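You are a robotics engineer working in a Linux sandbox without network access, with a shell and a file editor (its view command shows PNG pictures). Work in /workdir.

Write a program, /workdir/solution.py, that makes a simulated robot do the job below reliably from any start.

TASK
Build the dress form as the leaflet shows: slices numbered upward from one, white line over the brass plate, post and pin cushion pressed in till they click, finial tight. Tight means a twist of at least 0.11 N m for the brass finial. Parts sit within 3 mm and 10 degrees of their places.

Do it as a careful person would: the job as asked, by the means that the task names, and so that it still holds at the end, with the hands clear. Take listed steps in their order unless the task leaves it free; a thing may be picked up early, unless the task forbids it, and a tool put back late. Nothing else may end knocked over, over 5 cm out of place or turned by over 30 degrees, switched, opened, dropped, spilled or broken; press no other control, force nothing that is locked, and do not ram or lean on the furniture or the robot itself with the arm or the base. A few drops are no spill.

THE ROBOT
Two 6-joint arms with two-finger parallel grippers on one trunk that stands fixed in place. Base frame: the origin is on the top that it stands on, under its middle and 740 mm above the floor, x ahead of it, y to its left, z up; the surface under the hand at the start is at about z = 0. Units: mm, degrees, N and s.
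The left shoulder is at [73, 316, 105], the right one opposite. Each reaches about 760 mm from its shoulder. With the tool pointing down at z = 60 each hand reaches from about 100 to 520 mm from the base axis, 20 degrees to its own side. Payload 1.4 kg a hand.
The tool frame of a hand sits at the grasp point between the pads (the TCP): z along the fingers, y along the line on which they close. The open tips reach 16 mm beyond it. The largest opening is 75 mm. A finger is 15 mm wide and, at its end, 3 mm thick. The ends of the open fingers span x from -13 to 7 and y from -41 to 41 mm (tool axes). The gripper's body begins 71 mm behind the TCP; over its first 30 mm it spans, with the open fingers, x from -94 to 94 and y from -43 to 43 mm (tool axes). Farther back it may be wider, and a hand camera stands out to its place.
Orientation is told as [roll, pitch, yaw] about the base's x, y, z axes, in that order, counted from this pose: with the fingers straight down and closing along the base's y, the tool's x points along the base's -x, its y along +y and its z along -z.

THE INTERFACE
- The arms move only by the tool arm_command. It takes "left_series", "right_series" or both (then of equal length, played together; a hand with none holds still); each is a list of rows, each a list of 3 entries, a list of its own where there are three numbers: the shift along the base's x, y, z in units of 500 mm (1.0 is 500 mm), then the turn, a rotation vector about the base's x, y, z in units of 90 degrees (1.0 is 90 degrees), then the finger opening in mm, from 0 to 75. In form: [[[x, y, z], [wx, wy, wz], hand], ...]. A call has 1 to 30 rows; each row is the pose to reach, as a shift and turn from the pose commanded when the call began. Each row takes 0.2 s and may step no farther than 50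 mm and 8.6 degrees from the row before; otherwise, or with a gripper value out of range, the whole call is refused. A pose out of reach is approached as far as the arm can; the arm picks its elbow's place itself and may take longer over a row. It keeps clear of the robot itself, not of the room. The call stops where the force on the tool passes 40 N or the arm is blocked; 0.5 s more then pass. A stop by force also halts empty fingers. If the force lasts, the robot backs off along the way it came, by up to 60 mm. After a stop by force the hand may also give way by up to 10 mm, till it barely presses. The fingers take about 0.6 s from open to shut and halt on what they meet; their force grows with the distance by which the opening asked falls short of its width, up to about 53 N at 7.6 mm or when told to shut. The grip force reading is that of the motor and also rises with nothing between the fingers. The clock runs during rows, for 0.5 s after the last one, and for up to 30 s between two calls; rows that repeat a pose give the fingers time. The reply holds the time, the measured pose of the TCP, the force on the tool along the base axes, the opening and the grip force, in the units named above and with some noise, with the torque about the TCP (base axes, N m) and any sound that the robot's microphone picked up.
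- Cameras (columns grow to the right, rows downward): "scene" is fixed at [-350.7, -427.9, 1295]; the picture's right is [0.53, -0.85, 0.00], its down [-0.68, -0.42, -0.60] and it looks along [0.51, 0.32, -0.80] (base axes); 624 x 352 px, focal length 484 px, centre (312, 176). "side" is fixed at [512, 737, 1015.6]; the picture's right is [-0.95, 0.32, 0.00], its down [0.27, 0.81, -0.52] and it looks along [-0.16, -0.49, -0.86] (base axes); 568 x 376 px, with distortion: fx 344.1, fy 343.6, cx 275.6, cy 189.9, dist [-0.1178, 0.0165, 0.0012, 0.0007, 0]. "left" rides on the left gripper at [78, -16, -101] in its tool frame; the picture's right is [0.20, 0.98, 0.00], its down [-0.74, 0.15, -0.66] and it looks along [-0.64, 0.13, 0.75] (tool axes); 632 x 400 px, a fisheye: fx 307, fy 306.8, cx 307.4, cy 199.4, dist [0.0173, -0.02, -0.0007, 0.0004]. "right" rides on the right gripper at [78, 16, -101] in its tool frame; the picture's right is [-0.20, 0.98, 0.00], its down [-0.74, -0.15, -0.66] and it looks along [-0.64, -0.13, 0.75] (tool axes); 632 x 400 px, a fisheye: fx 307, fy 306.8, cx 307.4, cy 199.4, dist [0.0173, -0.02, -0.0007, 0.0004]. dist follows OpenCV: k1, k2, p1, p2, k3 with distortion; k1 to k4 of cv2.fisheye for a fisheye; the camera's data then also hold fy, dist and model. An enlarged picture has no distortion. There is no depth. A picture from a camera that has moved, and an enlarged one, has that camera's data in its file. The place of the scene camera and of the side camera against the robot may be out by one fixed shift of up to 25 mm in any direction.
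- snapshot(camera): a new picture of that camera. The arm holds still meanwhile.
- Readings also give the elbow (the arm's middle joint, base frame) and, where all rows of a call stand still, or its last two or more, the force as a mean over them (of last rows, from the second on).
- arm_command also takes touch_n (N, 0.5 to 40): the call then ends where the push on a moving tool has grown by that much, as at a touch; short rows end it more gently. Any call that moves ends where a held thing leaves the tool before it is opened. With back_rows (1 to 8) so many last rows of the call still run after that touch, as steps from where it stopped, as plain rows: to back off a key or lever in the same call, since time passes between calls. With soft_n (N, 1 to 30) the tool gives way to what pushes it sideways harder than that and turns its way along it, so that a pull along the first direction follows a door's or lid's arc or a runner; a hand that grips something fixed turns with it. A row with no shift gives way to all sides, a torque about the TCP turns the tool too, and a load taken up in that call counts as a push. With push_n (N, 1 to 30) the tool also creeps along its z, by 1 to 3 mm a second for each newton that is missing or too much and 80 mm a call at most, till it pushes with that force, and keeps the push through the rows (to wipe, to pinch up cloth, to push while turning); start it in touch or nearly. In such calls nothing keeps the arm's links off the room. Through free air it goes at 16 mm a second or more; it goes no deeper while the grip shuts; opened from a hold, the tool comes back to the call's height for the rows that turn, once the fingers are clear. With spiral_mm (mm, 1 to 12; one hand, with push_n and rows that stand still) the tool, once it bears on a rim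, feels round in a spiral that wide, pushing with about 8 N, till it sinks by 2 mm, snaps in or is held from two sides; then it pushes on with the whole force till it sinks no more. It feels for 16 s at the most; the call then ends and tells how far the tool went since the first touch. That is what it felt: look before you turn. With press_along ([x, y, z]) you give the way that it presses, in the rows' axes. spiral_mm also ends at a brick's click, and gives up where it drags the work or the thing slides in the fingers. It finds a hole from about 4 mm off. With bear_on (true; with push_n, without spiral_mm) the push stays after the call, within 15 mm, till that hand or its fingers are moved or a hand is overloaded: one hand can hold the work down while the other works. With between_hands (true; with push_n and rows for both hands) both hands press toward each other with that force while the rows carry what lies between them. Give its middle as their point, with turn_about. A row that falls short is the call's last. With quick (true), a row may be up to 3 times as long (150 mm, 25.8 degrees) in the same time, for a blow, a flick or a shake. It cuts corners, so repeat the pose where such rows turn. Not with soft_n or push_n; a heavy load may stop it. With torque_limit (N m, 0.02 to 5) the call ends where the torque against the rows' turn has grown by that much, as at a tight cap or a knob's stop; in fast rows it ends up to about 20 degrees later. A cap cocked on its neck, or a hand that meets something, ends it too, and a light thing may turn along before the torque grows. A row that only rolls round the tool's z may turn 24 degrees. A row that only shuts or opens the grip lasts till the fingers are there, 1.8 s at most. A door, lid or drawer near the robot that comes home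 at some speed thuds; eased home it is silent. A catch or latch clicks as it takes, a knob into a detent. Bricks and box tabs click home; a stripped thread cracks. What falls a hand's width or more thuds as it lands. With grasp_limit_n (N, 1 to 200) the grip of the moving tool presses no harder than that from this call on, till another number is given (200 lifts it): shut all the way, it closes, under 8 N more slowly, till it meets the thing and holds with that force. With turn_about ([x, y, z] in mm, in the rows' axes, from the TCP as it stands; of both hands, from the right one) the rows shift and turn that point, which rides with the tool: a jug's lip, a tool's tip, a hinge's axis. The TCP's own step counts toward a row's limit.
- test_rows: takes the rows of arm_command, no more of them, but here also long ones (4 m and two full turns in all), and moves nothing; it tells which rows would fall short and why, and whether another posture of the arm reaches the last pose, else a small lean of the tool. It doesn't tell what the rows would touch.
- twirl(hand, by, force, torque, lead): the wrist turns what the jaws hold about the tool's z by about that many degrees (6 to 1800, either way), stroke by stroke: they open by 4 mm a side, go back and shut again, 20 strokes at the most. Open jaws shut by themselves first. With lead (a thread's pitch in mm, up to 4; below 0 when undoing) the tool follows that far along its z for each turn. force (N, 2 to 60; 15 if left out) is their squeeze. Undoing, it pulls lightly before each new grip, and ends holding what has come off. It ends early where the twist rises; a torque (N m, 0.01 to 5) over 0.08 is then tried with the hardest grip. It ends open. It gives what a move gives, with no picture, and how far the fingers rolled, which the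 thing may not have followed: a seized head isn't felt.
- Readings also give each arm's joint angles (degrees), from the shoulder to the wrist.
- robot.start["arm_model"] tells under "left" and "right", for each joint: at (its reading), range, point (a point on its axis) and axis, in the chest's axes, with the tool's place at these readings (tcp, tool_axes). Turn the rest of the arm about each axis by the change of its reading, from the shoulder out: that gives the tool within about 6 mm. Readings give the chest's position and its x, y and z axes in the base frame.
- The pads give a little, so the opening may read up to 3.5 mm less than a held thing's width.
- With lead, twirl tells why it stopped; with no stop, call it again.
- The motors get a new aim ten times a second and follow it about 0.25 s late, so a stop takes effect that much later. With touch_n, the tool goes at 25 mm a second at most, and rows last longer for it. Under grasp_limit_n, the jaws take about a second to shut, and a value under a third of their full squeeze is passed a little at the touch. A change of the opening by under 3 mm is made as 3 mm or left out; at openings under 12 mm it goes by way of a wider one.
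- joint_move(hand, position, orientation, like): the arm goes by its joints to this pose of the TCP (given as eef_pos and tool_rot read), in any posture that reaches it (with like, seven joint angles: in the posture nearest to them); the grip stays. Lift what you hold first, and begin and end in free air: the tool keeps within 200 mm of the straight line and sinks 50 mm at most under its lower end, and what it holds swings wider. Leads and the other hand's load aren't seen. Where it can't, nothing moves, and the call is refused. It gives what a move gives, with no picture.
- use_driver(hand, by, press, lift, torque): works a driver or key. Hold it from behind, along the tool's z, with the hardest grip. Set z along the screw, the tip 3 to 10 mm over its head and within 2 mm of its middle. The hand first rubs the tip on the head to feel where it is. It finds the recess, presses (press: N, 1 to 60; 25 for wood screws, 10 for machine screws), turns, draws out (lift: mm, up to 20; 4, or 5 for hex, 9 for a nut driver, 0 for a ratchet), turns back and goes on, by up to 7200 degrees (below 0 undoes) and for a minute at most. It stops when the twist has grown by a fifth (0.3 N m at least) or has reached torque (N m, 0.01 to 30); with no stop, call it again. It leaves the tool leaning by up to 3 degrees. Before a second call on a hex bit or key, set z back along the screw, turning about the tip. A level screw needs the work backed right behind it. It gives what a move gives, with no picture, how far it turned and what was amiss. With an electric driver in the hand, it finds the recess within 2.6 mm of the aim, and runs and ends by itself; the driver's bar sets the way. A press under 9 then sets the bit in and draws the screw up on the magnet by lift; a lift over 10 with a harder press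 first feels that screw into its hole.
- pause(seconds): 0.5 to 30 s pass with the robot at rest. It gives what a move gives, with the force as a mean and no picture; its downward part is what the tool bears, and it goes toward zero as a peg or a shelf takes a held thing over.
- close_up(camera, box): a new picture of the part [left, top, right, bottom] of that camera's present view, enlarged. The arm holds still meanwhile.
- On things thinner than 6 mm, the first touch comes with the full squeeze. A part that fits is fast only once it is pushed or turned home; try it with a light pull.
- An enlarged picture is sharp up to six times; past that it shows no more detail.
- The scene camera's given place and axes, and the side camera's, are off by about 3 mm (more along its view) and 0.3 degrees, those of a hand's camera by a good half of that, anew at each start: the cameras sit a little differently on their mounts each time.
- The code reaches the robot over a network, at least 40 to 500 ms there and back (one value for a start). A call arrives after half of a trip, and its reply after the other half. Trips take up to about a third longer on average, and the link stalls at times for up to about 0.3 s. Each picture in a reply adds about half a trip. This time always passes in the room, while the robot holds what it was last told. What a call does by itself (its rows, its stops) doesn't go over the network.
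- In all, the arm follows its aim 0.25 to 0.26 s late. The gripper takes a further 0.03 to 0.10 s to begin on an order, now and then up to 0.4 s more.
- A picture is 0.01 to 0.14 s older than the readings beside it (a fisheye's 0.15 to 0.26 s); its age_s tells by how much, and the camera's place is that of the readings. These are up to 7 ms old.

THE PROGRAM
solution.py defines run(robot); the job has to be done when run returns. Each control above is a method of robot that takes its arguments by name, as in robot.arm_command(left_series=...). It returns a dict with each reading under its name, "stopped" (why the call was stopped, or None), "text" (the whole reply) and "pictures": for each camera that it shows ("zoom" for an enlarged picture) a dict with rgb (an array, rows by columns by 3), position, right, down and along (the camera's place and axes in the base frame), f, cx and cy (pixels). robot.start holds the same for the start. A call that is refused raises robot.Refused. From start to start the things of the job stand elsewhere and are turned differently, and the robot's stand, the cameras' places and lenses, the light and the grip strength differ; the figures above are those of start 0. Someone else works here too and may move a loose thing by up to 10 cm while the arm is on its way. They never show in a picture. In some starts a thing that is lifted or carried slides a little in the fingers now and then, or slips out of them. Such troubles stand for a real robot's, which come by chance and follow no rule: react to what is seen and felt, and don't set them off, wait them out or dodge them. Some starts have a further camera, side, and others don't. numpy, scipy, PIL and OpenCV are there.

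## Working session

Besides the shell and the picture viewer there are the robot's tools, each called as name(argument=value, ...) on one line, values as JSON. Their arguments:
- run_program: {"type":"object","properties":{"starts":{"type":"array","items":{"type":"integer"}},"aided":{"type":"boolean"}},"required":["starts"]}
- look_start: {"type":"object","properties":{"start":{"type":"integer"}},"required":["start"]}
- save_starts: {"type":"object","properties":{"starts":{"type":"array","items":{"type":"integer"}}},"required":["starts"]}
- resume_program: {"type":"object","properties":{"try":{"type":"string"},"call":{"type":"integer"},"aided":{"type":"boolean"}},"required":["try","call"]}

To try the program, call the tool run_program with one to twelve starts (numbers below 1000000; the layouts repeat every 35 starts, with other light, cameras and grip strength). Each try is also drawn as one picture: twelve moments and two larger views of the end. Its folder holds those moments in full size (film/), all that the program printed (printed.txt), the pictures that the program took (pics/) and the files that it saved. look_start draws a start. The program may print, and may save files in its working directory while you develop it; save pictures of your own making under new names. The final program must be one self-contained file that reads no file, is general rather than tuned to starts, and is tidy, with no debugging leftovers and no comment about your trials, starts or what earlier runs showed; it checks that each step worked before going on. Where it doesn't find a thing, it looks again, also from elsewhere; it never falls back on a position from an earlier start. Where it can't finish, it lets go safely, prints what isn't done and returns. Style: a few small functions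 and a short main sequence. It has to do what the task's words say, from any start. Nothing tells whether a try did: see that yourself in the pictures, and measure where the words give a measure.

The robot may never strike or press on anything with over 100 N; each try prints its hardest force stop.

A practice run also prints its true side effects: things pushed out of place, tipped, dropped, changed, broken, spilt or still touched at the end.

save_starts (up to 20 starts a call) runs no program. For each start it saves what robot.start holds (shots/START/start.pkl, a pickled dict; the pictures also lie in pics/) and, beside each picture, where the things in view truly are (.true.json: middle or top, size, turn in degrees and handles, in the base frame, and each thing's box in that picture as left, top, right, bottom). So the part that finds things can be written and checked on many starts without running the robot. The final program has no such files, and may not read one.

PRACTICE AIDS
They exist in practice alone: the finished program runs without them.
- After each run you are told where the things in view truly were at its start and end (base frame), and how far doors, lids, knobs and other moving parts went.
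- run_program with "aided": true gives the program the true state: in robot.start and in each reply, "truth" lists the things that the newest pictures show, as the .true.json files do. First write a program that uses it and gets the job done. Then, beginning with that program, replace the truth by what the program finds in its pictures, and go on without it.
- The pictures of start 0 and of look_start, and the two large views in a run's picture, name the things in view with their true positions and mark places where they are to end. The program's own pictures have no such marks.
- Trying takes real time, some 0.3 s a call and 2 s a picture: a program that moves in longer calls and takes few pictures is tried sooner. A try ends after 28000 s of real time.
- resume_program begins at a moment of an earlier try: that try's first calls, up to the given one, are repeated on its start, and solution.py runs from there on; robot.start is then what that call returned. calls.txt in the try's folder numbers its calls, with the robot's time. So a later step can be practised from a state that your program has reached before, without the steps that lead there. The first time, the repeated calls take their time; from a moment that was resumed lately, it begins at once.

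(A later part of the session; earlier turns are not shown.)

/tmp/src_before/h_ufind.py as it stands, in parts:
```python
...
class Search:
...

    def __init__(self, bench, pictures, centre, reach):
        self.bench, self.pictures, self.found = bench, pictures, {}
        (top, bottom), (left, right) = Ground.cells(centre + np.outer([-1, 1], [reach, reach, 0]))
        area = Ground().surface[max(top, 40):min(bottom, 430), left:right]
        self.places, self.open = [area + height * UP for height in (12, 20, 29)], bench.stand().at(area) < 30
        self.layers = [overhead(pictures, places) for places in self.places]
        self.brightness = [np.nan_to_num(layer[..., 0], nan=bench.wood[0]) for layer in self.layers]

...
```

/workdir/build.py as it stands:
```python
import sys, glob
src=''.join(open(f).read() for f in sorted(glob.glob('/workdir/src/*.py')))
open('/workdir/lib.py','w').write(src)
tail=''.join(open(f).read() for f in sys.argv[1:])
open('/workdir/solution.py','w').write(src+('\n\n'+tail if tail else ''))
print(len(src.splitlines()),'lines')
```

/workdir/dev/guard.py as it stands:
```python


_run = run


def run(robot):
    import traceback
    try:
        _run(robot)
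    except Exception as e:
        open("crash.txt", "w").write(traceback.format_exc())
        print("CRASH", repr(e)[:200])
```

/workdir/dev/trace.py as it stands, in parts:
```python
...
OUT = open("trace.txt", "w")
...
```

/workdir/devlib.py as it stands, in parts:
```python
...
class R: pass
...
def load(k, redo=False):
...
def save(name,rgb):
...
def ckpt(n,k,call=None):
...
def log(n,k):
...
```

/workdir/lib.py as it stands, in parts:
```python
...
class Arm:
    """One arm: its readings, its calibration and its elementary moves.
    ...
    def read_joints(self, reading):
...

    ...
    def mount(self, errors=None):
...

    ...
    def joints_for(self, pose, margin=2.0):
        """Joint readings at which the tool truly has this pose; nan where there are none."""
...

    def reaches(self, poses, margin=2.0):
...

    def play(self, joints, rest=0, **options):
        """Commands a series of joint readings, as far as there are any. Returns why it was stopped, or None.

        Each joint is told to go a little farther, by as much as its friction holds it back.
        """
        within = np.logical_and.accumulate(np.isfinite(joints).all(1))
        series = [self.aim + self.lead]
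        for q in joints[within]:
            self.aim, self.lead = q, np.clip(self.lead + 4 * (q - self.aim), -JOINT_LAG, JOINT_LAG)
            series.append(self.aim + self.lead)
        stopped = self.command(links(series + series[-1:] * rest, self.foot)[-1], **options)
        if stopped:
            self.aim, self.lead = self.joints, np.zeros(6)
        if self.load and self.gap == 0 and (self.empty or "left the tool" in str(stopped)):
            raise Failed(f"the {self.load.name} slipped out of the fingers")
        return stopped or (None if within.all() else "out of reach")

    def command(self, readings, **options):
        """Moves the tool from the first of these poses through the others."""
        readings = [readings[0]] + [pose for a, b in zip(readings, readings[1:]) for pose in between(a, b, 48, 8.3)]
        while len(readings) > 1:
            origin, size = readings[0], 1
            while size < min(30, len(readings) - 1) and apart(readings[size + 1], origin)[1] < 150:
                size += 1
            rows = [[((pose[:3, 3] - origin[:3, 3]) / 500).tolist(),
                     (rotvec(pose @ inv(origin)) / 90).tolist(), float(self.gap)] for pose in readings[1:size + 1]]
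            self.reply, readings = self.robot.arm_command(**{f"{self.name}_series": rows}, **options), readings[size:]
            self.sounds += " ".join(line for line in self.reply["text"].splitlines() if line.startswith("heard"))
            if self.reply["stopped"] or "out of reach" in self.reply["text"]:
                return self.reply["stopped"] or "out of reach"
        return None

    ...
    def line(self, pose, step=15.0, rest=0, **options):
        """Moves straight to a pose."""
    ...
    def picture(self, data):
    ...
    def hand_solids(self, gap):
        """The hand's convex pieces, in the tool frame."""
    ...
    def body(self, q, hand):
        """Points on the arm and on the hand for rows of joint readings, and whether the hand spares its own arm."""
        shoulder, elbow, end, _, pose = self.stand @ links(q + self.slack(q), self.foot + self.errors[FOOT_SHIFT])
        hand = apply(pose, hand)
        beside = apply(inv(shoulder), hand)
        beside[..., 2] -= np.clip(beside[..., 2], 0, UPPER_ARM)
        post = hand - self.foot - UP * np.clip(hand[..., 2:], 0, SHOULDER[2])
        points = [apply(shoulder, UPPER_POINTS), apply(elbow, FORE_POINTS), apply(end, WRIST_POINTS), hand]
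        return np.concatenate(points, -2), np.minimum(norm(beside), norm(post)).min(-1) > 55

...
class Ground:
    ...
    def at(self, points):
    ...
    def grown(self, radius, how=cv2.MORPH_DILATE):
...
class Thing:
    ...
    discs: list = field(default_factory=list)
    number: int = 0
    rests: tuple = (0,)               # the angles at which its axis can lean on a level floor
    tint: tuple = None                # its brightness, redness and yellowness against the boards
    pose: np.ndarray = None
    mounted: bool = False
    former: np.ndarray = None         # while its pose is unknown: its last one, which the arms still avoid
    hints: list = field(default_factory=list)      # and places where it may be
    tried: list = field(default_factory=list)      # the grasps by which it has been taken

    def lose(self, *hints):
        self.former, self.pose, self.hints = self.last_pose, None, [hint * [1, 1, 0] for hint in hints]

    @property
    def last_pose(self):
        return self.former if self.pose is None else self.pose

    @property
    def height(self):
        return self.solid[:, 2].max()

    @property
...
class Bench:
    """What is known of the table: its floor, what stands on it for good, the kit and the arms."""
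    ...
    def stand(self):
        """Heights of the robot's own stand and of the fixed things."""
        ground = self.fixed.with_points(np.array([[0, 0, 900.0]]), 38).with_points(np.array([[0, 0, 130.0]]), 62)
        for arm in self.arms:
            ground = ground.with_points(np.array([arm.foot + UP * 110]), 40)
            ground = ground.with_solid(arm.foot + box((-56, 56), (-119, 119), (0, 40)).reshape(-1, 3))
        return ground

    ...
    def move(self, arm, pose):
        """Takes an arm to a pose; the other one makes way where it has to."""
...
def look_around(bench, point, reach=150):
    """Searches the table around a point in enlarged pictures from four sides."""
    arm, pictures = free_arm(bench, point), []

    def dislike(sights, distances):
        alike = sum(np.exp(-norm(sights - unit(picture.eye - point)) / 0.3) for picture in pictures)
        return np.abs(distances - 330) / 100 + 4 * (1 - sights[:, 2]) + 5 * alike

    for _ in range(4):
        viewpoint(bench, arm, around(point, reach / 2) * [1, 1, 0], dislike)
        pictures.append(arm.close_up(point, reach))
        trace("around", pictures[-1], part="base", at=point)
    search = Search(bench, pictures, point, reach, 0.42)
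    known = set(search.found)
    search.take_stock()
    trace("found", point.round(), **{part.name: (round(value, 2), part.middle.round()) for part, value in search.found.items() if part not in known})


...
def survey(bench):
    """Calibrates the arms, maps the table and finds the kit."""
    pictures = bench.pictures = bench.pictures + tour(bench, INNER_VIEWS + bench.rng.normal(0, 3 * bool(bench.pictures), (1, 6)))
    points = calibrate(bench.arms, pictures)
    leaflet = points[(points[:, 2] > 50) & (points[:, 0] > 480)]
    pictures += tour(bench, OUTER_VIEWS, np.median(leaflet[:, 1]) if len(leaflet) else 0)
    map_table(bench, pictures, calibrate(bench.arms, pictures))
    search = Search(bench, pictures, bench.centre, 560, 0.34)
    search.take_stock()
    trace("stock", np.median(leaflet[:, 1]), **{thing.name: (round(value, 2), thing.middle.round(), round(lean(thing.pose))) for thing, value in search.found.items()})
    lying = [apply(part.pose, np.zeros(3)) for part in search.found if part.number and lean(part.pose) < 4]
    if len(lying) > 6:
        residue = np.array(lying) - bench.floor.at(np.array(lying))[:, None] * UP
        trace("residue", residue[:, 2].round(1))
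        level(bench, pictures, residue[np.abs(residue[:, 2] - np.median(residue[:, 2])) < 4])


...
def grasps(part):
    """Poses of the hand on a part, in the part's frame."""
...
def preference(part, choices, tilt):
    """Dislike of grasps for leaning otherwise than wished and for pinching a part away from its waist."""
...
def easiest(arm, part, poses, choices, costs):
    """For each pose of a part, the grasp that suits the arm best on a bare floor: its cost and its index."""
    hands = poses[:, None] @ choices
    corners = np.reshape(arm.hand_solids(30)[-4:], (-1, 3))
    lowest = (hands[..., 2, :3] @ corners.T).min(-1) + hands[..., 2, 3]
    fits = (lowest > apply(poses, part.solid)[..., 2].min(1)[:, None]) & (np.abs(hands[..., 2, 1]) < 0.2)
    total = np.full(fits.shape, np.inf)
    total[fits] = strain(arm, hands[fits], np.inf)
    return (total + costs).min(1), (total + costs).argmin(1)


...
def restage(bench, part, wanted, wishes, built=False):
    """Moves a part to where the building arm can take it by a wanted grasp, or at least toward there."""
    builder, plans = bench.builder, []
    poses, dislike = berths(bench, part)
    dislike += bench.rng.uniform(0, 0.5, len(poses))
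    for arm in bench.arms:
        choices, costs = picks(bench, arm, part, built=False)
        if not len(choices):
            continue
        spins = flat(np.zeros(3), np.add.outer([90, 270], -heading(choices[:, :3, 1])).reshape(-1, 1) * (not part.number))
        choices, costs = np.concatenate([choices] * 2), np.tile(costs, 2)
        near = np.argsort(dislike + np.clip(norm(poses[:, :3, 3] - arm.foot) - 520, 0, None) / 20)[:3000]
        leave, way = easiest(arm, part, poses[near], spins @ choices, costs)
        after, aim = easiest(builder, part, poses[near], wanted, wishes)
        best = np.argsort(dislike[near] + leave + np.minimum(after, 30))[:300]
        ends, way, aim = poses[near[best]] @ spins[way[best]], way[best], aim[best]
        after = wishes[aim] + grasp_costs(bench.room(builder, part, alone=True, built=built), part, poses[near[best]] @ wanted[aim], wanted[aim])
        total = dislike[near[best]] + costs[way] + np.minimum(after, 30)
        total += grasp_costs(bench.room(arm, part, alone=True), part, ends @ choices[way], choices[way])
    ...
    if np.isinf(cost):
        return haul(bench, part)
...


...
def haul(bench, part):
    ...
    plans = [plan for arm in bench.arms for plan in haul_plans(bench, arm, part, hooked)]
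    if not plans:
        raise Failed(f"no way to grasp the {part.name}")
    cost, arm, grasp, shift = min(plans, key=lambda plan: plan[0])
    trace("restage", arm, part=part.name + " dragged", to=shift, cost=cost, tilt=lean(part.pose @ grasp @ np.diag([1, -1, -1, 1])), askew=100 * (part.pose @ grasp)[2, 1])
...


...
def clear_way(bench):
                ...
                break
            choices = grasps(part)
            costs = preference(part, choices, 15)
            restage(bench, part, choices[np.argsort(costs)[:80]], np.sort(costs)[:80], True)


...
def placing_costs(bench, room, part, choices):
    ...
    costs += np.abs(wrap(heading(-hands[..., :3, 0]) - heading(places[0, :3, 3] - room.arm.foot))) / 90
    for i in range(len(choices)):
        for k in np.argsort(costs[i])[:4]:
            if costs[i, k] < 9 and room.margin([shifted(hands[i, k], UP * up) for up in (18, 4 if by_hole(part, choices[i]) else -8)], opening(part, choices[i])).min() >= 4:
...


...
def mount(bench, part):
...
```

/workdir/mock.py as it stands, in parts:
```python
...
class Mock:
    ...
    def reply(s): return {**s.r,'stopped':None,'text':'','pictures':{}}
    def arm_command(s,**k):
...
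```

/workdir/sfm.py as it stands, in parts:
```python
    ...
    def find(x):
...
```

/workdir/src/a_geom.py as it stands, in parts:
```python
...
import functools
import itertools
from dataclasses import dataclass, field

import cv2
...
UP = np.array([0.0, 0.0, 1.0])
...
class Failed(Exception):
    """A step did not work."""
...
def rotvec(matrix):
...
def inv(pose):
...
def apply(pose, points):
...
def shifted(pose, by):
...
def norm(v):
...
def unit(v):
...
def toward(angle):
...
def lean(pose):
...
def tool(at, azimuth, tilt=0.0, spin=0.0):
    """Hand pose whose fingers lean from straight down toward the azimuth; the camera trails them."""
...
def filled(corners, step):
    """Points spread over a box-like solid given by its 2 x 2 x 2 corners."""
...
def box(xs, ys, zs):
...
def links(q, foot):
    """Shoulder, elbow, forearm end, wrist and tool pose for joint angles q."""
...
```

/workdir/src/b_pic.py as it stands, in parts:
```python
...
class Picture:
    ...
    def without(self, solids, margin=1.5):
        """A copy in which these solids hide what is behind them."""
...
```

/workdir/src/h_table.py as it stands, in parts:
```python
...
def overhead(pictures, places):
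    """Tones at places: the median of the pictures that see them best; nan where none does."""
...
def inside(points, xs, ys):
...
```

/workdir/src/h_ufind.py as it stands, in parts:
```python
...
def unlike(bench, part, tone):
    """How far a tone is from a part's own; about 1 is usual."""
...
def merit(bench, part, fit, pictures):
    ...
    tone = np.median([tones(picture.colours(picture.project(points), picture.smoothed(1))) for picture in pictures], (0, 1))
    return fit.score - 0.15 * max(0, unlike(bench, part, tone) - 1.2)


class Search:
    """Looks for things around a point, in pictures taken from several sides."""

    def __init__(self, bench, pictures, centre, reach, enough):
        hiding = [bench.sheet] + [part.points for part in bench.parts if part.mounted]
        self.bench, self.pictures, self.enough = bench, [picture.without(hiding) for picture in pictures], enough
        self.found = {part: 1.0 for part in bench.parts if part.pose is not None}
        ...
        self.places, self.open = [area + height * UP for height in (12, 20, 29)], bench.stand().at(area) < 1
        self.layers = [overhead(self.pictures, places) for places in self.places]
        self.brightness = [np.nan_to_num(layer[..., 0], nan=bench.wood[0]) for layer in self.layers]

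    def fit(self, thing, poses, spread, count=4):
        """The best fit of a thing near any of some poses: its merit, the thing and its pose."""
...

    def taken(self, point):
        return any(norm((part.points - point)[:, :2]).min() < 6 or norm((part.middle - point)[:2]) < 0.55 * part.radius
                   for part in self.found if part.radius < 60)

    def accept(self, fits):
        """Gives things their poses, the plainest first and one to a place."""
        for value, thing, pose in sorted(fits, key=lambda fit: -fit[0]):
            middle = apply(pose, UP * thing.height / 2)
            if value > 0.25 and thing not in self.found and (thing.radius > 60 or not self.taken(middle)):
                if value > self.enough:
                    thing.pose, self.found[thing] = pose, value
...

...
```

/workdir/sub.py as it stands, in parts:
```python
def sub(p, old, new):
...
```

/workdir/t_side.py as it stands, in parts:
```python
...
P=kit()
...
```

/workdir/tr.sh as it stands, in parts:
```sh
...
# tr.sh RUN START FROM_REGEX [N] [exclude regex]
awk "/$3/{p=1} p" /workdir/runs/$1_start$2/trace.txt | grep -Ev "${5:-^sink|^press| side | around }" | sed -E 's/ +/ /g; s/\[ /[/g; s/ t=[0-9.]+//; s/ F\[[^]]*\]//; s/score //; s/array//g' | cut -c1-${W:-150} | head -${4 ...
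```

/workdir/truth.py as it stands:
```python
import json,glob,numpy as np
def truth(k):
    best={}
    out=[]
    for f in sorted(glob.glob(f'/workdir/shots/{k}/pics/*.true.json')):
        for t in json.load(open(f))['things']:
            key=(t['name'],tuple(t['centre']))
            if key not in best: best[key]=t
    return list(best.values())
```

View /workdir/v/a.png

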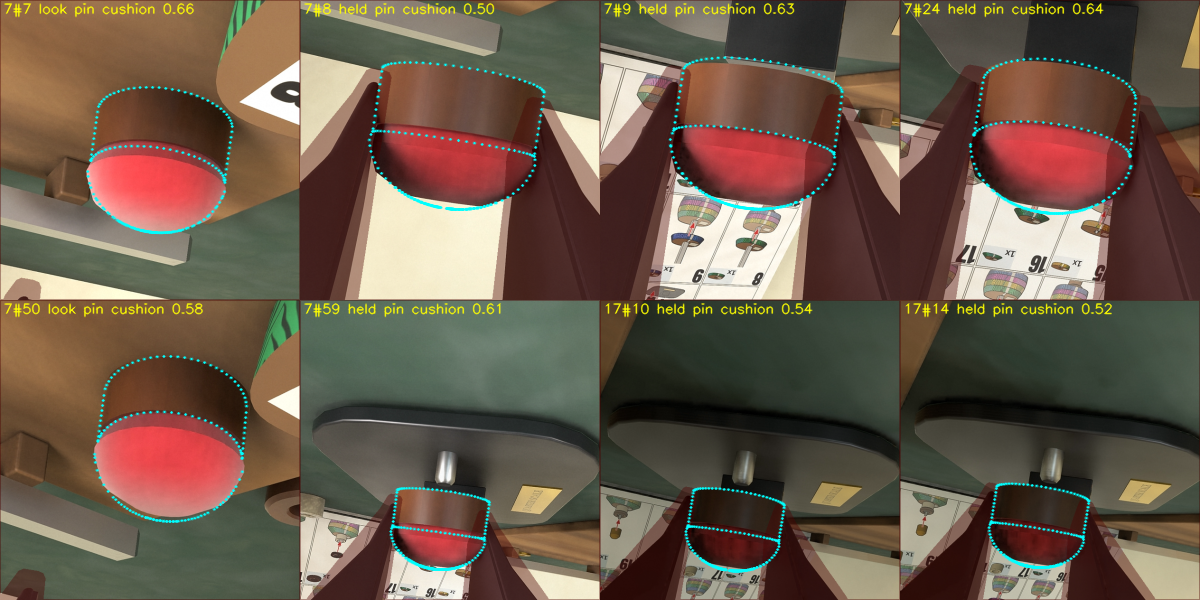

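```bash
cd /workdir && cat > dev/e8.py <<'EOF'


def run(robot):
    import pickle, re
    bench = Bench(robot)
    rng, out = np.random.default_rng(0), []
    for arm in bench.arms:
        for az in (-75, -45, -15, 0, 20, 50, 80):
            home = tool(arm.foot + 300 * toward(az) + UP * 170, az, 30)
            for _ in range(5):
                origin, poses, pairs = arm.reading, [], []
                while len(pairs) < 6:
                    tilt, off, z = rng.uniform(0, 62), rng.choice([0, 0, 1]) * rng.uniform(-60, 60), rng.uniform(10, 60)
                    a, b = (tool(arm.foot + r * toward(az) + UP * z, az + off, tilt) for r in (310, 110))
                    if arm.reaches(a):
                        pairs.append((a, b))
                        poses += [a, b, a]
                poses = [home] + poses
                rows = [[((p[:3, 3] - origin[:3, 3]) / 500).tolist(), (rotvec(p @ inv(origin)) / 90).tolist(), 40.0] for p in poses]
                try:
                    text = robot.test_rows(**{f"{arm.name}_series": rows})["text"]
                except robot.Refused as e:
                    text = "refused " + str(e)
                out.append((arm.name, arm.foot, poses, text))
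    pickle.dump(out, open("keepout.pkl", "wb"))
EOF
python3 build.py dev/trace.py dev/e8.py dev/guard.py
```

```text
2533 lines
```

run_program(starts=[7])

```text
start 7: the program ran to its end; ended at 24 s after 70 calls; force stops 0; side effects: none; picture: runs/036_start7/film.png
truly, at the start (base frame, mm): brass collar middle [538.0, 668.0, 5.0], turned 155.0 degrees; turned stem middle [650.0, 98.0, 15.0], turned -31.0 degrees; blue body slice middle [193.0, 227.0, 12.0], turned 162.0 degrees; pink body slice middle [462.0, 492.0, 7.0], turned -179.0 degrees; yellow body slice middle [432.0, 269.0, 15.0], turned 102.0 degrees; green body slice middle [367.0, 696.0, 15.0], turned 0.0 degrees; blue body slice middle [244.0, 918.0, 7.0], turned 60.0 degrees; pink body slice middle [359.0, 266.0, 15.0], turned -84.0 degrees; yellow body slice middle [145.0, 415.0, 7.0], turned -136.0 degrees; green body slice middle [367.0, 795.0, 15.0], turned 180.0 degrees; blue body slice middle [367.0, 180.0, 15.0], turned 0.0 degrees; pink body slice middle [127.0, 586.0, 7.0], turned 49.0 degrees; yellow body slice middle [262.0, 90.0, 15.0], turned 180.0 degrees; green body slice middle [285.0, 612.0, 15.0], turned -67.0 degrees; linen neck middle [489.0, 374.0, 9.0], turned -136.0 degrees; neck ring middle [451.0, 864.0, 4.0], turned 94.0 degrees
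truly, at the end (base frame, mm): brass collar middle [538.0, 668.0, 5.0], turned 155.0 degrees; turned stem middle [650.0, 98.0, 15.0], turned -31.0 degrees; blue body slice middle [193.0, 227.0, 12.0], turned 162.0 degrees; pink body slice middle [462.0, 492.0, 7.0], turned -179.0 degrees; yellow body slice middle [432.0, 269.0, 15.0], turned 102.0 degrees; green body slice middle [367.0, 696.0, 15.0], turned 0.0 degrees; blue body slice middle [244.0, 918.0, 7.0], turned 60.0 degrees; pink body slice middle [359.0, 266.0, 15.0], turned -84.0 degrees; yellow body slice middle [145.0, 415.0, 7.0], turned -136.0 degrees; green body slice middle [367.0, 795.0, 15.0], turned 180.0 degrees; blue body slice middle [367.0, 180.0, 15.0], turned 0.0 degrees; pink body slice middle [127.0, 586.0, 7.0], turned 49.0 degrees; yellow body slice middle [262.0, 90.0, 15.0], turned 180.0 degrees; green body slice middle [285.0, 612.0, 15.0], turned -67.0 degrees; linen neck middle [489.0, 374.0, 9.0], turned -136.0 degrees; neck ring middle [451.0, 864.0, 4.0], turned 94.0 degrees
```

```bash
cd /workdir && python3 -c "
import pickle
o=pickle.load(open('runs/036_start7/keepout.pkl','rb'))
print(len(o),o[0][1],o[-1][1]); print(o[17][3][:1300])"
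```

```text
70 [ 60. 300.   0.] [  60. -300.    0.]
left hand would fall short: row 3, 4, 6, 7, 9, 10, 12, 13, 15, 18, 19 (row 3: the arm would meet the robot's body; short by 85.0 mm and 0.0 degrees; another posture of the arm reaches the last pose)
```

```bash
cd /workdir && cat > t_keep.py <<'EOF'
from devlib import *
import re
o=pickle.load(open('runs/036_start7/keepout.pkl','rb'))
r=R(); r.start=pickle.load(open('shots/7/start.pkl','rb')); arms={n:Arm(r,n) for n in('left','right')}
rows=[]
for n,foot,poses,t in o:
    m=re.search(r'\(row (\d+): ([^;]*); short by ([\d.]+) mm and ([\d.]+)',t)
    if not m or 'body' not in m[2] or float(m[4])>1 or int(m[1])%3: continue
    i=int(m[1])-1; P=shifted(poses[i],unit((poses[i-1]-poses[i])[:3,3])*float(m[3])); a=arms[n]; q=a.joints_for(P,-9)
    S=a.hand_solids(40); g={'fing':np.concatenate([filled(s,5) for s in S[:10]]),'palm':filled(S[10],5),'motor':filled(S[11],5),'cam':filled(S[12],4)}
    sh=links(q,a.foot)[0]; d={}
    for k,p in g.items():
        w=apply(P,p)-a.foot; d[k+'-plate']=norm(np.maximum(np.abs(w)-[36,100,20],0)).min()
        d[k+'-col']=norm(w-UP*np.clip(w[:,2:],0,105)).min()
        b=apply(inv(sh),w+a.foot); b[:,2]-=np.clip(b[:,2],0,264); d[k+'-up']=norm(b).min()
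    c=apply(P,a.mount()[:3,3])-a.foot
    rows.append((round(lean(P@np.diag([1,-1,-1,1]))),n[0],(P[:3,3]-a.foot).round().astype(int).tolist(),'cam',c.round().astype(int).tolist(),q[1:3].round().astype(int).tolist(),[int(d[k]) for k in('cam-plate','cam-col','cam-up','fing-plate','motor-up','motor-col')]))
for x in sorted(rows): print(str(x).replace("'",'').replace(', ',' '))
EOF
python3 t_keep.py | awk 'NR%2==0 || $1 ~ /^\([45]/'
```

```text
(1 r [43 -160 28] cam [38 -79 128] [-10 136] [99 68 45 54 157 177])
(1 r [153 56 40] cam [74 37 140] [-12 135] [115 71 44 101 155 175])
(3 r [167 -45 12] cam [91 -8 109] [-9 139] [90 64 45 114 159 179])
(5 l [88 105 34] cam [122 24 127] [-25 144] [125 114 101 28 100 119])
(5 r [160 -43 42] cam [82 -5 137] [-15 136] [112 66 43 112 153 173])
(8 l [45 -166 41] cam [5 -83 130] [-17 138] [100 63 43 62 154 174])
(9 r [96 115 22] cam [11 75 109] [-23 146] [79 55 44 50 122 141])
(11 l [120 142 16] cam [51 73 100] [-15 142] [69 62 42 81 152 171])
(11 r [108 39 25] cam [27 93 110] [-36 151] [80 84 75 53 72 91])
(12 l [174 63 37] cam [89 14 119] [-18 139] [97 63 44 120 158 178])
(17 l [34 193 19] cam [33 88 93] [-19 144] [62 64 46 78 155 174])
(18 r [197 0 16] cam [92 16 89] [-19 145] [74 64 46 141 153 172])
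(22 l [192 70 38] cam [95 16 102] [-24 144] [85 66 47 130 157 175])
(25 l [130 0 15] cam [75 -100 74] [-39 155] [50 111 99 56 66 85])
(26 l [201 -54 57] cam [86 -41 113] [-29 143] [92 66 46 146 159 177])
(27 r [36 206 45] cam [0 95 99] [-29 146] [66 65 46 95 152 169])
(29 l [24 139 53] cam [-53 50 103] [-44 149] [73 59 47 27 82 100])
(29 r [55 -206 52] cam [40 -88 103] [-30 145] [70 68 48 101 154 172])
(32 l [133 0 20] cam [51 88 64] [-39 155] [33 90 80 57 64 83])
(33 l [120 44 19] cam [63 -62 61] [-53 160] [32 74 71 45 50 67])
(33 r [27 154 26] cam [-77 91 68] [-40 155] [52 106 93 24 80 98])
(36 l [56 -208 20] cam [-29 -119 56] [-32 156] [24 100 89 69 115 132])
(36 r [155 185 14] cam [64 101 50] [-25 155] [24 91 85 100 136 154])
(39 l [67 -251 11] cam [19 -136 39] [-22 155] [12 109 106 106 140 158])
(42 r [158 -158 36] cam [66 -72 58] [-39 158] [28 71 63 98 113 129])
(44 l [208 -56 52] cam [82 -40 72] [-46 157] [46 63 49 129 116 131])
(44 r [99 118 26] cam [108 -9 45] [-34 155] [60 94 91 37 73 92])
(45 r [156 185 49] cam [60 100 65] [-38 156] [35 90 76 110 128 144])
(46 r [193 0 19] cam [66 16 33] [-56 168] [4 41 64 103 69 83])
(47 l [131 156 46] cam [63 48 57] [-54 162] [25 52 49 78 93 107])
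(47 r [31 173 35] cam [89 59 47] [-36 155] [44 92 89 42 84 103])
(49 l [193 0 38] cam [66 -17 46] [-61 166] [13 41 53 109 75 88])
(51 l [119 -119 10] cam [-9 -124 14] [-39 164] [10 110 122 35 59 78])
(53 l [43 242 48] cam [-20 131 47] [-34 158] [16 105 98 90 112 128])
(53 r [142 0 53] cam [61 100 53] [-39 154] [20 104 95 71 57 74])
(55 l [168 -168 24] cam [66 -91 19] [-46 171] [3 84 102 82 76 94])
(55 l [170 -170 60] cam [68 -92 55] [-49 163] [23 86 79 105 102 117])
(55 r [61 -227 23] cam [44 -100 18] [-47 171] [0 81 100 71 74 91])
(56 l [195 0 51] cam [68 -17 44] [-71 168] [11 42 58 110 65 76])
(57 r [186 68 42] cam [63 103 33] [-50 164] [2 103 106 92 68 84])
(59 l [26 150 57] cam [120 63 42] [-26 151] [76 123 116 41 68 87])
(59 l [34 192 11] cam [-70 118 -3] [-15 156] [25 123 142 29 102 122])
(59 r [208 76 25] cam [83 48 10] [-61 176] [19 67 101 95 49 66])
```

```bash
cd /workdir && python3 -c "
from devlib import *
L=log(35,7); b=ckpt(35,7); a=b.arms[0]; q=L[17][1].joints; print(q,links(q,a.foot)[-1][:3,3],a.errors.round(1))" && cat > dev/e8.py <<'EOF'


def run(robot):
    import pickle, re
    bench = Bench(robot)
    rng, out, arm = np.random.default_rng(0), [], bench.arms[0]
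    for az in (-60, -25, 20, 60):
        bench.move(arm, tool(arm.foot + 330 * toward(az) + UP * 140, az, 30))
        origin = links(arm.aim + arm.lead, arm.foot)[-1]
        for _ in range(130):
            p = tool(arm.foot + rng.uniform(185, 285) * toward(az + rng.uniform(-18, 18)) + UP * rng.uniform(-5, 70), az + rng.uniform(-30, 30), rng.uniform(25, 62))
            if arm.reaches(p):
                rows = [[((p[:3, 3] - origin[:3, 3]) / 500).tolist(), (rotvec(p @ inv(origin)) / 90).tolist(), 40.0]]
                out.append((p, robot.test_rows(left_series=rows)["text"]))
    pickle.dump(out, open("keepout.pkl", "wb"))
EOF
python3 build.py dev/trace.py dev/e8.py dev/guard.py
```

```text
[ 23.86 -32.04 155.24  16.1   -0.19  -0.8 ] [280.5 397.6  34. ] [-0.2  0.3 -0.3 -3.1 -2.  -1.2  0.2 -0.2  0.1  0.1 -0.   0.8 -1.2 -1.8  0.9  0.4]
2533 lines
```

run_program(starts=[7])

```text
start 7: the program ran to its end; ended at 184 s after 499 calls; force stops 0; side effects: none; picture: runs/037_start7/film.png
truly, at the start (base frame, mm): brass collar middle [538.0, 668.0, 5.0], turned 155.0 degrees; turned stem middle [650.0, 98.0, 15.0], turned -31.0 degrees; blue body slice middle [193.0, 227.0, 12.0], turned 162.0 degrees; pink body slice middle [462.0, 492.0, 7.0], turned -179.0 degrees; yellow body slice middle [432.0, 269.0, 15.0], turned 102.0 degrees; green body slice middle [367.0, 696.0, 15.0], turned 0.0 degrees; blue body slice middle [244.0, 918.0, 7.0], turned 60.0 degrees; pink body slice middle [359.0, 266.0, 15.0], turned -84.0 degrees; yellow body slice middle [145.0, 415.0, 7.0], turned -136.0 degrees; green body slice middle [367.0, 795.0, 15.0], turned 180.0 degrees; blue body slice middle [367.0, 180.0, 15.0], turned 0.0 degrees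; pink body slice middle [127.0, 586.0, 7.0], turned 49.0 degrees; yellow body slice middle [262.0, 90.0, 15.0], turned 180.0 degrees; green body slice middle [285.0, 612.0, 15.0], turned -67.0 degrees; linen neck middle [489.0, 374.0, 9.0], turned -136.0 degrees; neck ring middle [451.0, 864.0, 4.0], turned 94.0 degrees
truly, at the end (base frame, mm): brass collar middle [538.0, 668.0, 5.0], turned 155.0 degrees; turned stem middle [650.0, 98.0, 15.0], turned -31.0 degrees; blue body slice middle [193.0, 227.0, 12.0], turned 162.0 degrees; pink body slice middle [462.0, 492.0, 7.0], turned -179.0 degrees; yellow body slice middle [432.0, 269.0, 15.0], turned 102.0 degrees; green body slice middle [367.0, 696.0, 15.0], turned 0.0 degrees; blue body slice middle [244.0, 918.0, 7.0], turned 60.0 degrees; pink body slice middle [359.0, 266.0, 15.0], turned -84.0 degrees; yellow body slice middle [145.0, 415.0, 7.0], turned -136.0 degrees; green body slice middle [367.0, 795.0, 15.0], turned 180.0 degrees; blue body slice middle [367.0, 180.0, 15.0], turned 0.0 degrees; pink body slice middle [127.0, 586.0, 7.0], turned 49.0 degrees; yellow body slice middle [262.0, 90.0, 15.0], turned 180.0 degrees; green body slice middle [285.0, 612.0, 15.0], turned -67.0 degrees; linen neck middle [489.0, 374.0, 9.0], turned -136.0 degrees; neck ring middle [451.0, 864.0, 4.0], turned 94.0 degrees
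```

```bash
cd /workdir && cat > t_keep.py <<'EOF'
from devlib import *
o=pickle.load(open('runs/037_start7/keepout.pkl','rb'))
r=R(); r.start=pickle.load(open('shots/7/start.pkl','rb')); a=Arm(r,'left')
S=a.hand_solids(40); cam=filled(S[12],4)
im=np.full((400,800,3),255,np.uint8); X=[]
for P,t in o:
    bad='body' in t; q=a.joints_for(P,-9); sh=links(q,a.foot)[0]
    w=apply(P,cam)-a.foot; d=norm(np.maximum(np.abs(w)-[36,100,20],0)).min()
    b=apply(inv(sh),w+a.foot); b[:,2]-=np.clip(b[:,2],0,264); u=min(norm(b).min(),norm(w-UP*np.clip(w[:,2:],0,105)).min())
    c=apply(P,a.mount()[:3,3])-a.foot; col=(255,0,0) if bad else (0,160,0)
    cv2.circle(im,(int(3*d)+10,int(390-3*u)),2,col,-1)
    if u>56: cv2.circle(im,(int(3*d)+410,int(330-3*w[:,2].min())),2,col,-1)
    X.append((bad,d,u,*c,*q[1:4]))
for v in range(0,121,20):
    for x0 in (10,410): cv2.putText(im,str(v),(x0+3*v,398),0,.35,(0,0,0))
    cv2.putText(im,str(v),(0,390-3*v),0,.35,(0,0,0)); cv2.putText(im,str(v),(395,330-3*v),0,.35,(0,0,0))
save('a',im); X=np.array(X); print(len(X),X[:,0].sum()); Y=X[(X[:,0]>0)&(X[:,1]>30)&(X[:,2]>53)]; print(Y[:25].round())
EOF
python3 t_keep.py
```

```text
495 99.0
[[   1.   35.   71.   43. -102.   67.  -40.  156.   18.]
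 [   1.   32.   69.    3. -102.   64.  -28.  154.   30.]
 [   1.   32.   65.   37.   93.   64.  -23.  151.   25.]]
```

View /workdir/v/a.png

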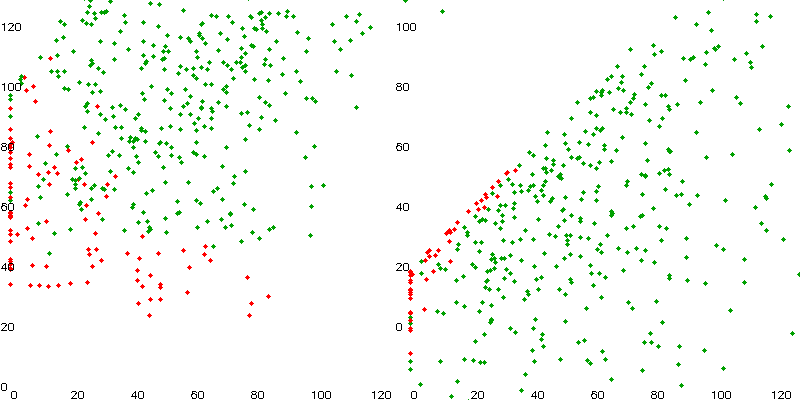

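```bash
cd /workdir && grep -B7 -A3 "short 155" runs/035_start7/trace.txt | sed -E 's/ +/ /g' | cut -c1-125; cat > dev/e8.py <<'EOF'


def run(robot):
    def probe(tag, gap):
        out = []
        for d in ((0, 0, -4), (0, 0, -10), (0, 0, 5), (0, 0, 30), (10, 4, 0), (-10, -4, 0), (20, 8, -10)):
            t = robot.test_rows(left_series=[[[v / 500 for v in d], [0, 0, 0], gap]])["text"]
            out.append(t[t.find("short by"):][9:13] if "body" in t else "ok")
        print(tag, out, file=OUT, flush=True)
    print(robot.start["left_eef_pos"], robot.start["left_joint angles"], robot.start["right_eef_pos"], robot.start["right_joint angles"], file=OUT)
    probe("held", 0)
    robot.arm_command(left_series=[[[0, 0, 0], [0, 0, 0], 50]] * 3)
    probe("open", 50)
    probe("open0", 0)
    robot.arm_command(right_series=[[[0, -0.08 * i, 0.02 * i], [0, 0, 0], 75] for i in (1, 2, 3)])
    probe("right away", 50)
EOF
python3 build.py dev/trace.py dev/e8.py dev/guard.py
```

```text
sink left t=373.9 [293.2 399.7 36.6] F[-0.5 -0.9 1. ] gap 34.3 depth=0.9 lead=2.1 off=[1.5 0.8] turn=[ 0.2 -0.3 -0.2]
sink left t=374.9 [294.8 400.3 35.5] F[ 1. 0.3 -0.1] gap 34.3 depth=2.0 lead=4.5 off=[3. 1.4] turn=[ 0.5 -1.1 -0.2]
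sink left t=376.0 [295.6 400.8 32. ] F[0.5 1. 0.4] gap 34.3 depth=5.6 lead=4.4 off=[3.8 1.9] turn=[ 0.5 -1.3 -0.3]
sink left t=377.1 [295.5 400.9 27.7] F[-0.3 -0.7 0.2] gap 34.3 depth=9.8 lead=3.7 off=[3.7 2. ] turn=[ 0.5 -1.3 -0.2]
sink left t=378.1 [295.6 400.7 25.9] F[-2.7 -0.3 2.9] gap 34.3 depth=11.6 lead=4.1 off=[3.8 1.8] turn=[ 0.5 -1.3 -0.3]
press left t=379.9 [295.5 399.5 24.8] F[ 1.7 -0.6 5.5] gap 34.3 force=6
press left t=381.6 [294.3 397.1 21. ] F[1.4 0.2 8.4] gap 34.3 force=11
!! short 155 ["left hand out of reach, approached as far as the arm can: row 1 (row 1: the arm would meet the robot's body; s
!! short 156 ["left hand out of reach, approached as far as the arm can: row 1 (row 1: the arm would meet the robot's body; s
STUCK left t=383.8 [294. 397.6 20.6] F[ 0.5 -1. 10.9] gap 34.3 
!! short 157 ["left hand out of reach, approached as far as the arm can: row 1 (row 1: the arm would meet the robot's body; s
2533 lines
```

resume_program(try="035_start7", call=156)

```text
start 7: the program ran to its end; ended at 396 s after 30 calls; force stops 0; side effects: form foot is still touched; picture: runs/038_start7/film.png
truly, at the start (base frame, mm): brass collar middle [538.0, 668.0, 5.0], turned 155.0 degrees; turned stem middle [650.0, 98.0, 15.0], turned -31.0 degrees; blue body slice middle [193.0, 227.0, 12.0], turned 162.0 degrees; pink body slice middle [462.0, 492.0, 7.0], turned -179.0 degrees; yellow body slice middle [432.0, 269.0, 15.0], turned 102.0 degrees; green body slice middle [367.0, 696.0, 15.0], turned 0.0 degrees; blue body slice middle [244.0, 918.0, 7.0], turned 60.0 degrees; pink body slice middle [359.0, 266.0, 15.0], turned -84.0 degrees; yellow body slice middle [145.0, 415.0, 7.0], turned -136.0 degrees; green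 body slice middle [367.0, 795.0, 15.0], turned 180.0 degrees; blue body slice middle [367.0, 180.0, 15.0], turned 0.0 degrees; pink body slice middle [127.0, 586.0, 7.0], turned 49.0 degrees; yellow body slice middle [262.0, 90.0, 15.0], turned 180.0 degrees; green body slice middle [285.0, 612.0, 15.0], turned -67.0 degrees; linen neck middle [489.0, 374.0, 9.0], turned -136.0 degrees; neck ring middle [451.0, 864.0, 4.0], turned 94.0 degrees
truly, at the end (base frame, mm): brass collar middle [538.0, 668.0, 5.0], turned 155.0 degrees; turned stem middle [650.0, 98.0, 15.0], turned -31.0 degrees; blue body slice middle [193.0, 227.0, 12.0], turned 162.0 degrees; pink body slice middle [159.0, -16.0, 7.0], turned 91.0 degrees; yellow body slice middle [432.0, 269.0, 15.0], turned 102.0 degrees; green body slice middle [367.0, 696.0, 15.0], turned 0.0 degrees; blue body slice middle [244.0, 918.0, 7.0], turned 60.0 degrees; pink body slice middle [359.0, 266.0, 15.0], turned -84.0 degrees; yellow body slice middle [145.0, 415.0, 7.0], turned -136.0 degrees; green body slice middle [367.0, 795.0, 15.0], turned 180.0 degrees; blue body slice middle [367.0, 180.0, 15.0], turned 0.0 degrees; pink body slice middle [127.0, 586.0, 7.0], turned 49.0 degrees; yellow body slice middle [262.0, 90.0, 15.0], turned 180.0 degrees; green body slice middle [285.0, 612.0, 15.0], turned -67.0 degrees; linen neck middle [489.0, 374.0, 9.0], turned -136.0 degrees; neck ring middle [451.0, 864.0, 4.0], turned 94.0 degrees
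```

```bash
cd /workdir && cat runs/038_start7/trace.txt | cut -c1-220
```

```text
[282.2, 396.8, 11.8] [-24.2, -28.8, 0.0, 159.6, 8.1, 88.7, -1.2] [326.6, 203.5, 127.1] [55.5, 40.3, 0.0, 59.6, 38.3, 59.7, -29.0]
held ['ok', 'ok', '5.0 ', '30.0', 'ok', '10.0', 'ok']
open ['ok', 'ok', '5.0 ', '30.0', 'ok', '10.0', 'ok']
open0 ['ok', 'ok', '5.0 ', '30.0', 'ok', '10.0', 'ok']
right away ['ok', 'ok', '5.0 ', '30.0', 'ok', '10.0', 'ok']
```

```bash
cd /workdir && cat > e1.py <<'EOF'
from sub import *
sub('a_', 'import itertools\n', 'import itertools\nimport re\n')
sub('c_', '''        if stopped:
            self.aim, self.lead = self.joints, np.zeros(6)
''', '')
sub('c_', '''            self.reply, readings = self.robot.arm_command(**{f"{self.name}_series": rows}, **options), readings[size:]
            self.sounds += " ".join(line for line in self.reply["text"].splitlines() if line.startswith("heard"))
            if self.reply["stopped"] or "out of reach" in self.reply["text"]:
                return self.reply["stopped"] or "out of reach"
''', '''            self.reply = self.robot.arm_command(**{f"{self.name}_series": rows}, **options)
            self.sounds += " ".join(line for line in self.reply["text"].splitlines() if line.startswith("heard"))
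            if self.reply["stopped"]:
                self.aim, self.lead = self.joints, np.zeros(6)
                return self.reply["stopped"]
            if short := re.search(r"out of reach.*?row (\\d+)", self.reply["text"]):
                reached = self.read_joints(readings[int(short[1]) - 1])
                self.aim = reached - self.lead if np.isfinite(reached).all() else self.joints
                return "out of reach"
            readings = readings[size:]
''')
sub('c_', 'norm(post)).min(-1) > 55', 'norm(post)).min(-1) > 59')
sub('g_', '''box((-56, 56), (-119, 119), (0, 40))''', '''box((-56, 56), (-119, 119), (0, 54))''')
sub('j_', '''    for i in range(len(choices)):
        for k in np.argsort(costs[i])[:4]:''', '''    costs += 9 * (part is bench.cushion) * (hands[..., 2, 2] > -0.87)
    for i in range(len(choices)):
        for k in np.argsort(costs[i])[:4]:''')
# false finds
sub('h_u', '''        self.layers = [overhead(''', '''        self.barred = bench.stand().grown(7)
        self.layers = [overhead(''')
sub('h_u', '''    def taken(self, point):
        return any(''', '''    def taken(self, point):
        """Tells if what shows at a point is a fixed thing, the brass plate or a part that is known."""
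        base = self.bench.base.pose
        if self.barred.at(point) > 0 or base is not None and inside(apply(inv(base), point), (-60, -24), (-37, 37)):
            return True
        return any(''')
sub('h_u', '''            middle = apply(pose, UP * thing.height / 2)
            if value > 0.25 and thing not in self.found and (thing.radius > 60 or not self.taken(middle)):
                if value > self.enough:''', '''            middle = apply(pose, UP * thing.height / 2)
            if value > 0.25 and thing not in self.found and (thing.radius > 60 or not self.taken(middle)):
                if value > self.enough + 0.04 * sum(norm(middle - place) < 15 for place in thing.missed):''')
sub('h_u', '''    return fit.score - 0.15 * max(0, unlike(bench, part, tone) - 1.2)''', '''    return fit.score - 0.15 * max(0, unlike(bench, part, tone) - 1.2) - 0.06 * (45 < lean(fit.pose) < 135)''')
sub('f_', '''    tried: list = field(default_factory=list)      # the grasps by which it has been taken

    def lose(self, *hints):
''', '''    tried: list = field(default_factory=list)      # the grasps by which it has been taken
    missed: list = field(default_factory=list)     # the places where it turned out not to be

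    def lose(self, *hints):
        self.missed.append(self.middle)
''')
sub('h_v', 'Search(bench, pictures, bench.centre, 560, 0.34)', 'Search(bench, pictures, bench.centre, 560)')
sub('h_v', 'Search(bench, pictures, point, reach, 0.42)', 'Search(bench, pictures, point, reach)')
sub('h_u', '''centre, reach, enough):''', '''centre, reach):''')
sub('h_u', '''self.bench, self.pictures, self.enough = bench, [picture.without(hiding) for picture in pictures], enough''', '''self.bench, self.pictures = bench, [picture.without(hiding) for picture in pictures]''')
sub('h_u', '''taken from several sides."""
''', '''taken from several sides."""

    ENOUGH = 0.42
''')
s=open('src/h_ufind.py').read().replace('self.enough','self.ENOUGH'); open('src/h_ufind.py','w').write(s)
sub('i_', '''    if not plans:
        raise Failed(f"no way to grasp''', '''    if not plans:
        part.lose(part.middle)
        raise Failed(f"no way to grasp''')
sub('i_', '''    builder, plans = bench.builder, []
''', '''    builder, plans, few = bench.builder, [], np.argsort(wishes + bench.rng.uniform(0, 1, len(wishes)))[:100]
    wanted, wishes = wanted[few], wishes[few]
''')
sub('j_', '''            choices = grasps(part)
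            costs = preference(part, choices, 15)
            restage(bench, part, choices[np.argsort(costs)[:80]], np.sort(costs)[:80], True)''', '''            restage(bench, part, grasps(part), preference(part, grasps(part), 15), True)''')
sub('i_', '''    hands = poses[:, None] @ choices
    corners''', '''    if len(poses) > 500:
        return map(np.concatenate, zip(*(easiest(arm, part, half, choices, costs) for half in np.array_split(poses, 2))))
    hands = poses[:, None] @ choices
    corners''')
EOF
python3 e1.py; python3 build.py dev/trace.py dev/full.py dev/guard.py
for k in 18 1 6; do grep -B4 "FAILED the fingers missed" runs/035_start$k/trace.txt | grep -E "look|^at|^fetch|^restage" | sed -E "s/^/$k /; s/ +/ /g; s/\[ /[/g; s/ t=[0-9.]+//; s/score //; s/ F\[[^]]*\]//; s/(fetch|restage) (left|right) .* part=/\1 \2 /" | cut -c1-130; done
```

```text
2550 lines
18 fetch left collar cost=[2. 0.] tilt=40.0
18 #50 look collar 0.69 at [462.6 558.5 7.7] lean 0 moved [0.6 0.3 0.7] [-0.5 -0.7 0. ]
18 at left [465.6 554.4 28.8] gap 40.1 off=[-3.2 -3. -1.8]
18 fetch left collar cost=[2.7 0. ] tilt=40.0
18 #52 look collar 0.74 at [462.5 558.1 7.9] lean 0 moved [-0.1 -0.4 0.2] [-0. -0.2 0. ]
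18 at left [465.7 553.5 28.7] gap 41.9 off=[-2.7 -3.3 -1.9]
18 fetch left neck ring cost=[1.8 0. ] tilt=50.0
18 #261 look neck ring 0.79 at [497.3 821.1 1. ] lean 1 moved [1.2 4.6 1.7] [0.9 -0.2 0. ]
18 at left [490.8 814.9 17.8] gap 43.7 off=[0.1 0.2 -0.9]
18 fetch left neck ring cost=[2.6 0. ] tilt=50.0
18 #263 look neck ring 0.77 at [503.5 835.6 2.5] lean 0 moved [6.2 14.5 1.5] [-0.5 0.3 -0. ]
18 at left [492.1 824.3 38.4] gap 43.7 off=[-9.8 0. -18.6]
1 fetch left slice 5 cost=[4.7 4.3] tilt=40.0
1 #109 look slice 5 1.06 at [249.1 596.4 8. ] lean 0 moved [1.4 1.2 0.4] [-0. -0.3 -0.2]
1 at left [243.6 581.9 32. ] gap 23.0 off=[0.4 -0.8 0.5]
6 restage right neck to=[170. -20. -0.8] cost=2.9
6 #195 look neck 0.86 at [563.9 -165.1 -0.4] lean 0 moved [-0.5 2.3 1. ] [-0.6 1.3 -0. ]
6 at right [560.5 -165.4 23.7] gap 40.0 off=[-1.9 0.7 -4.3]
```

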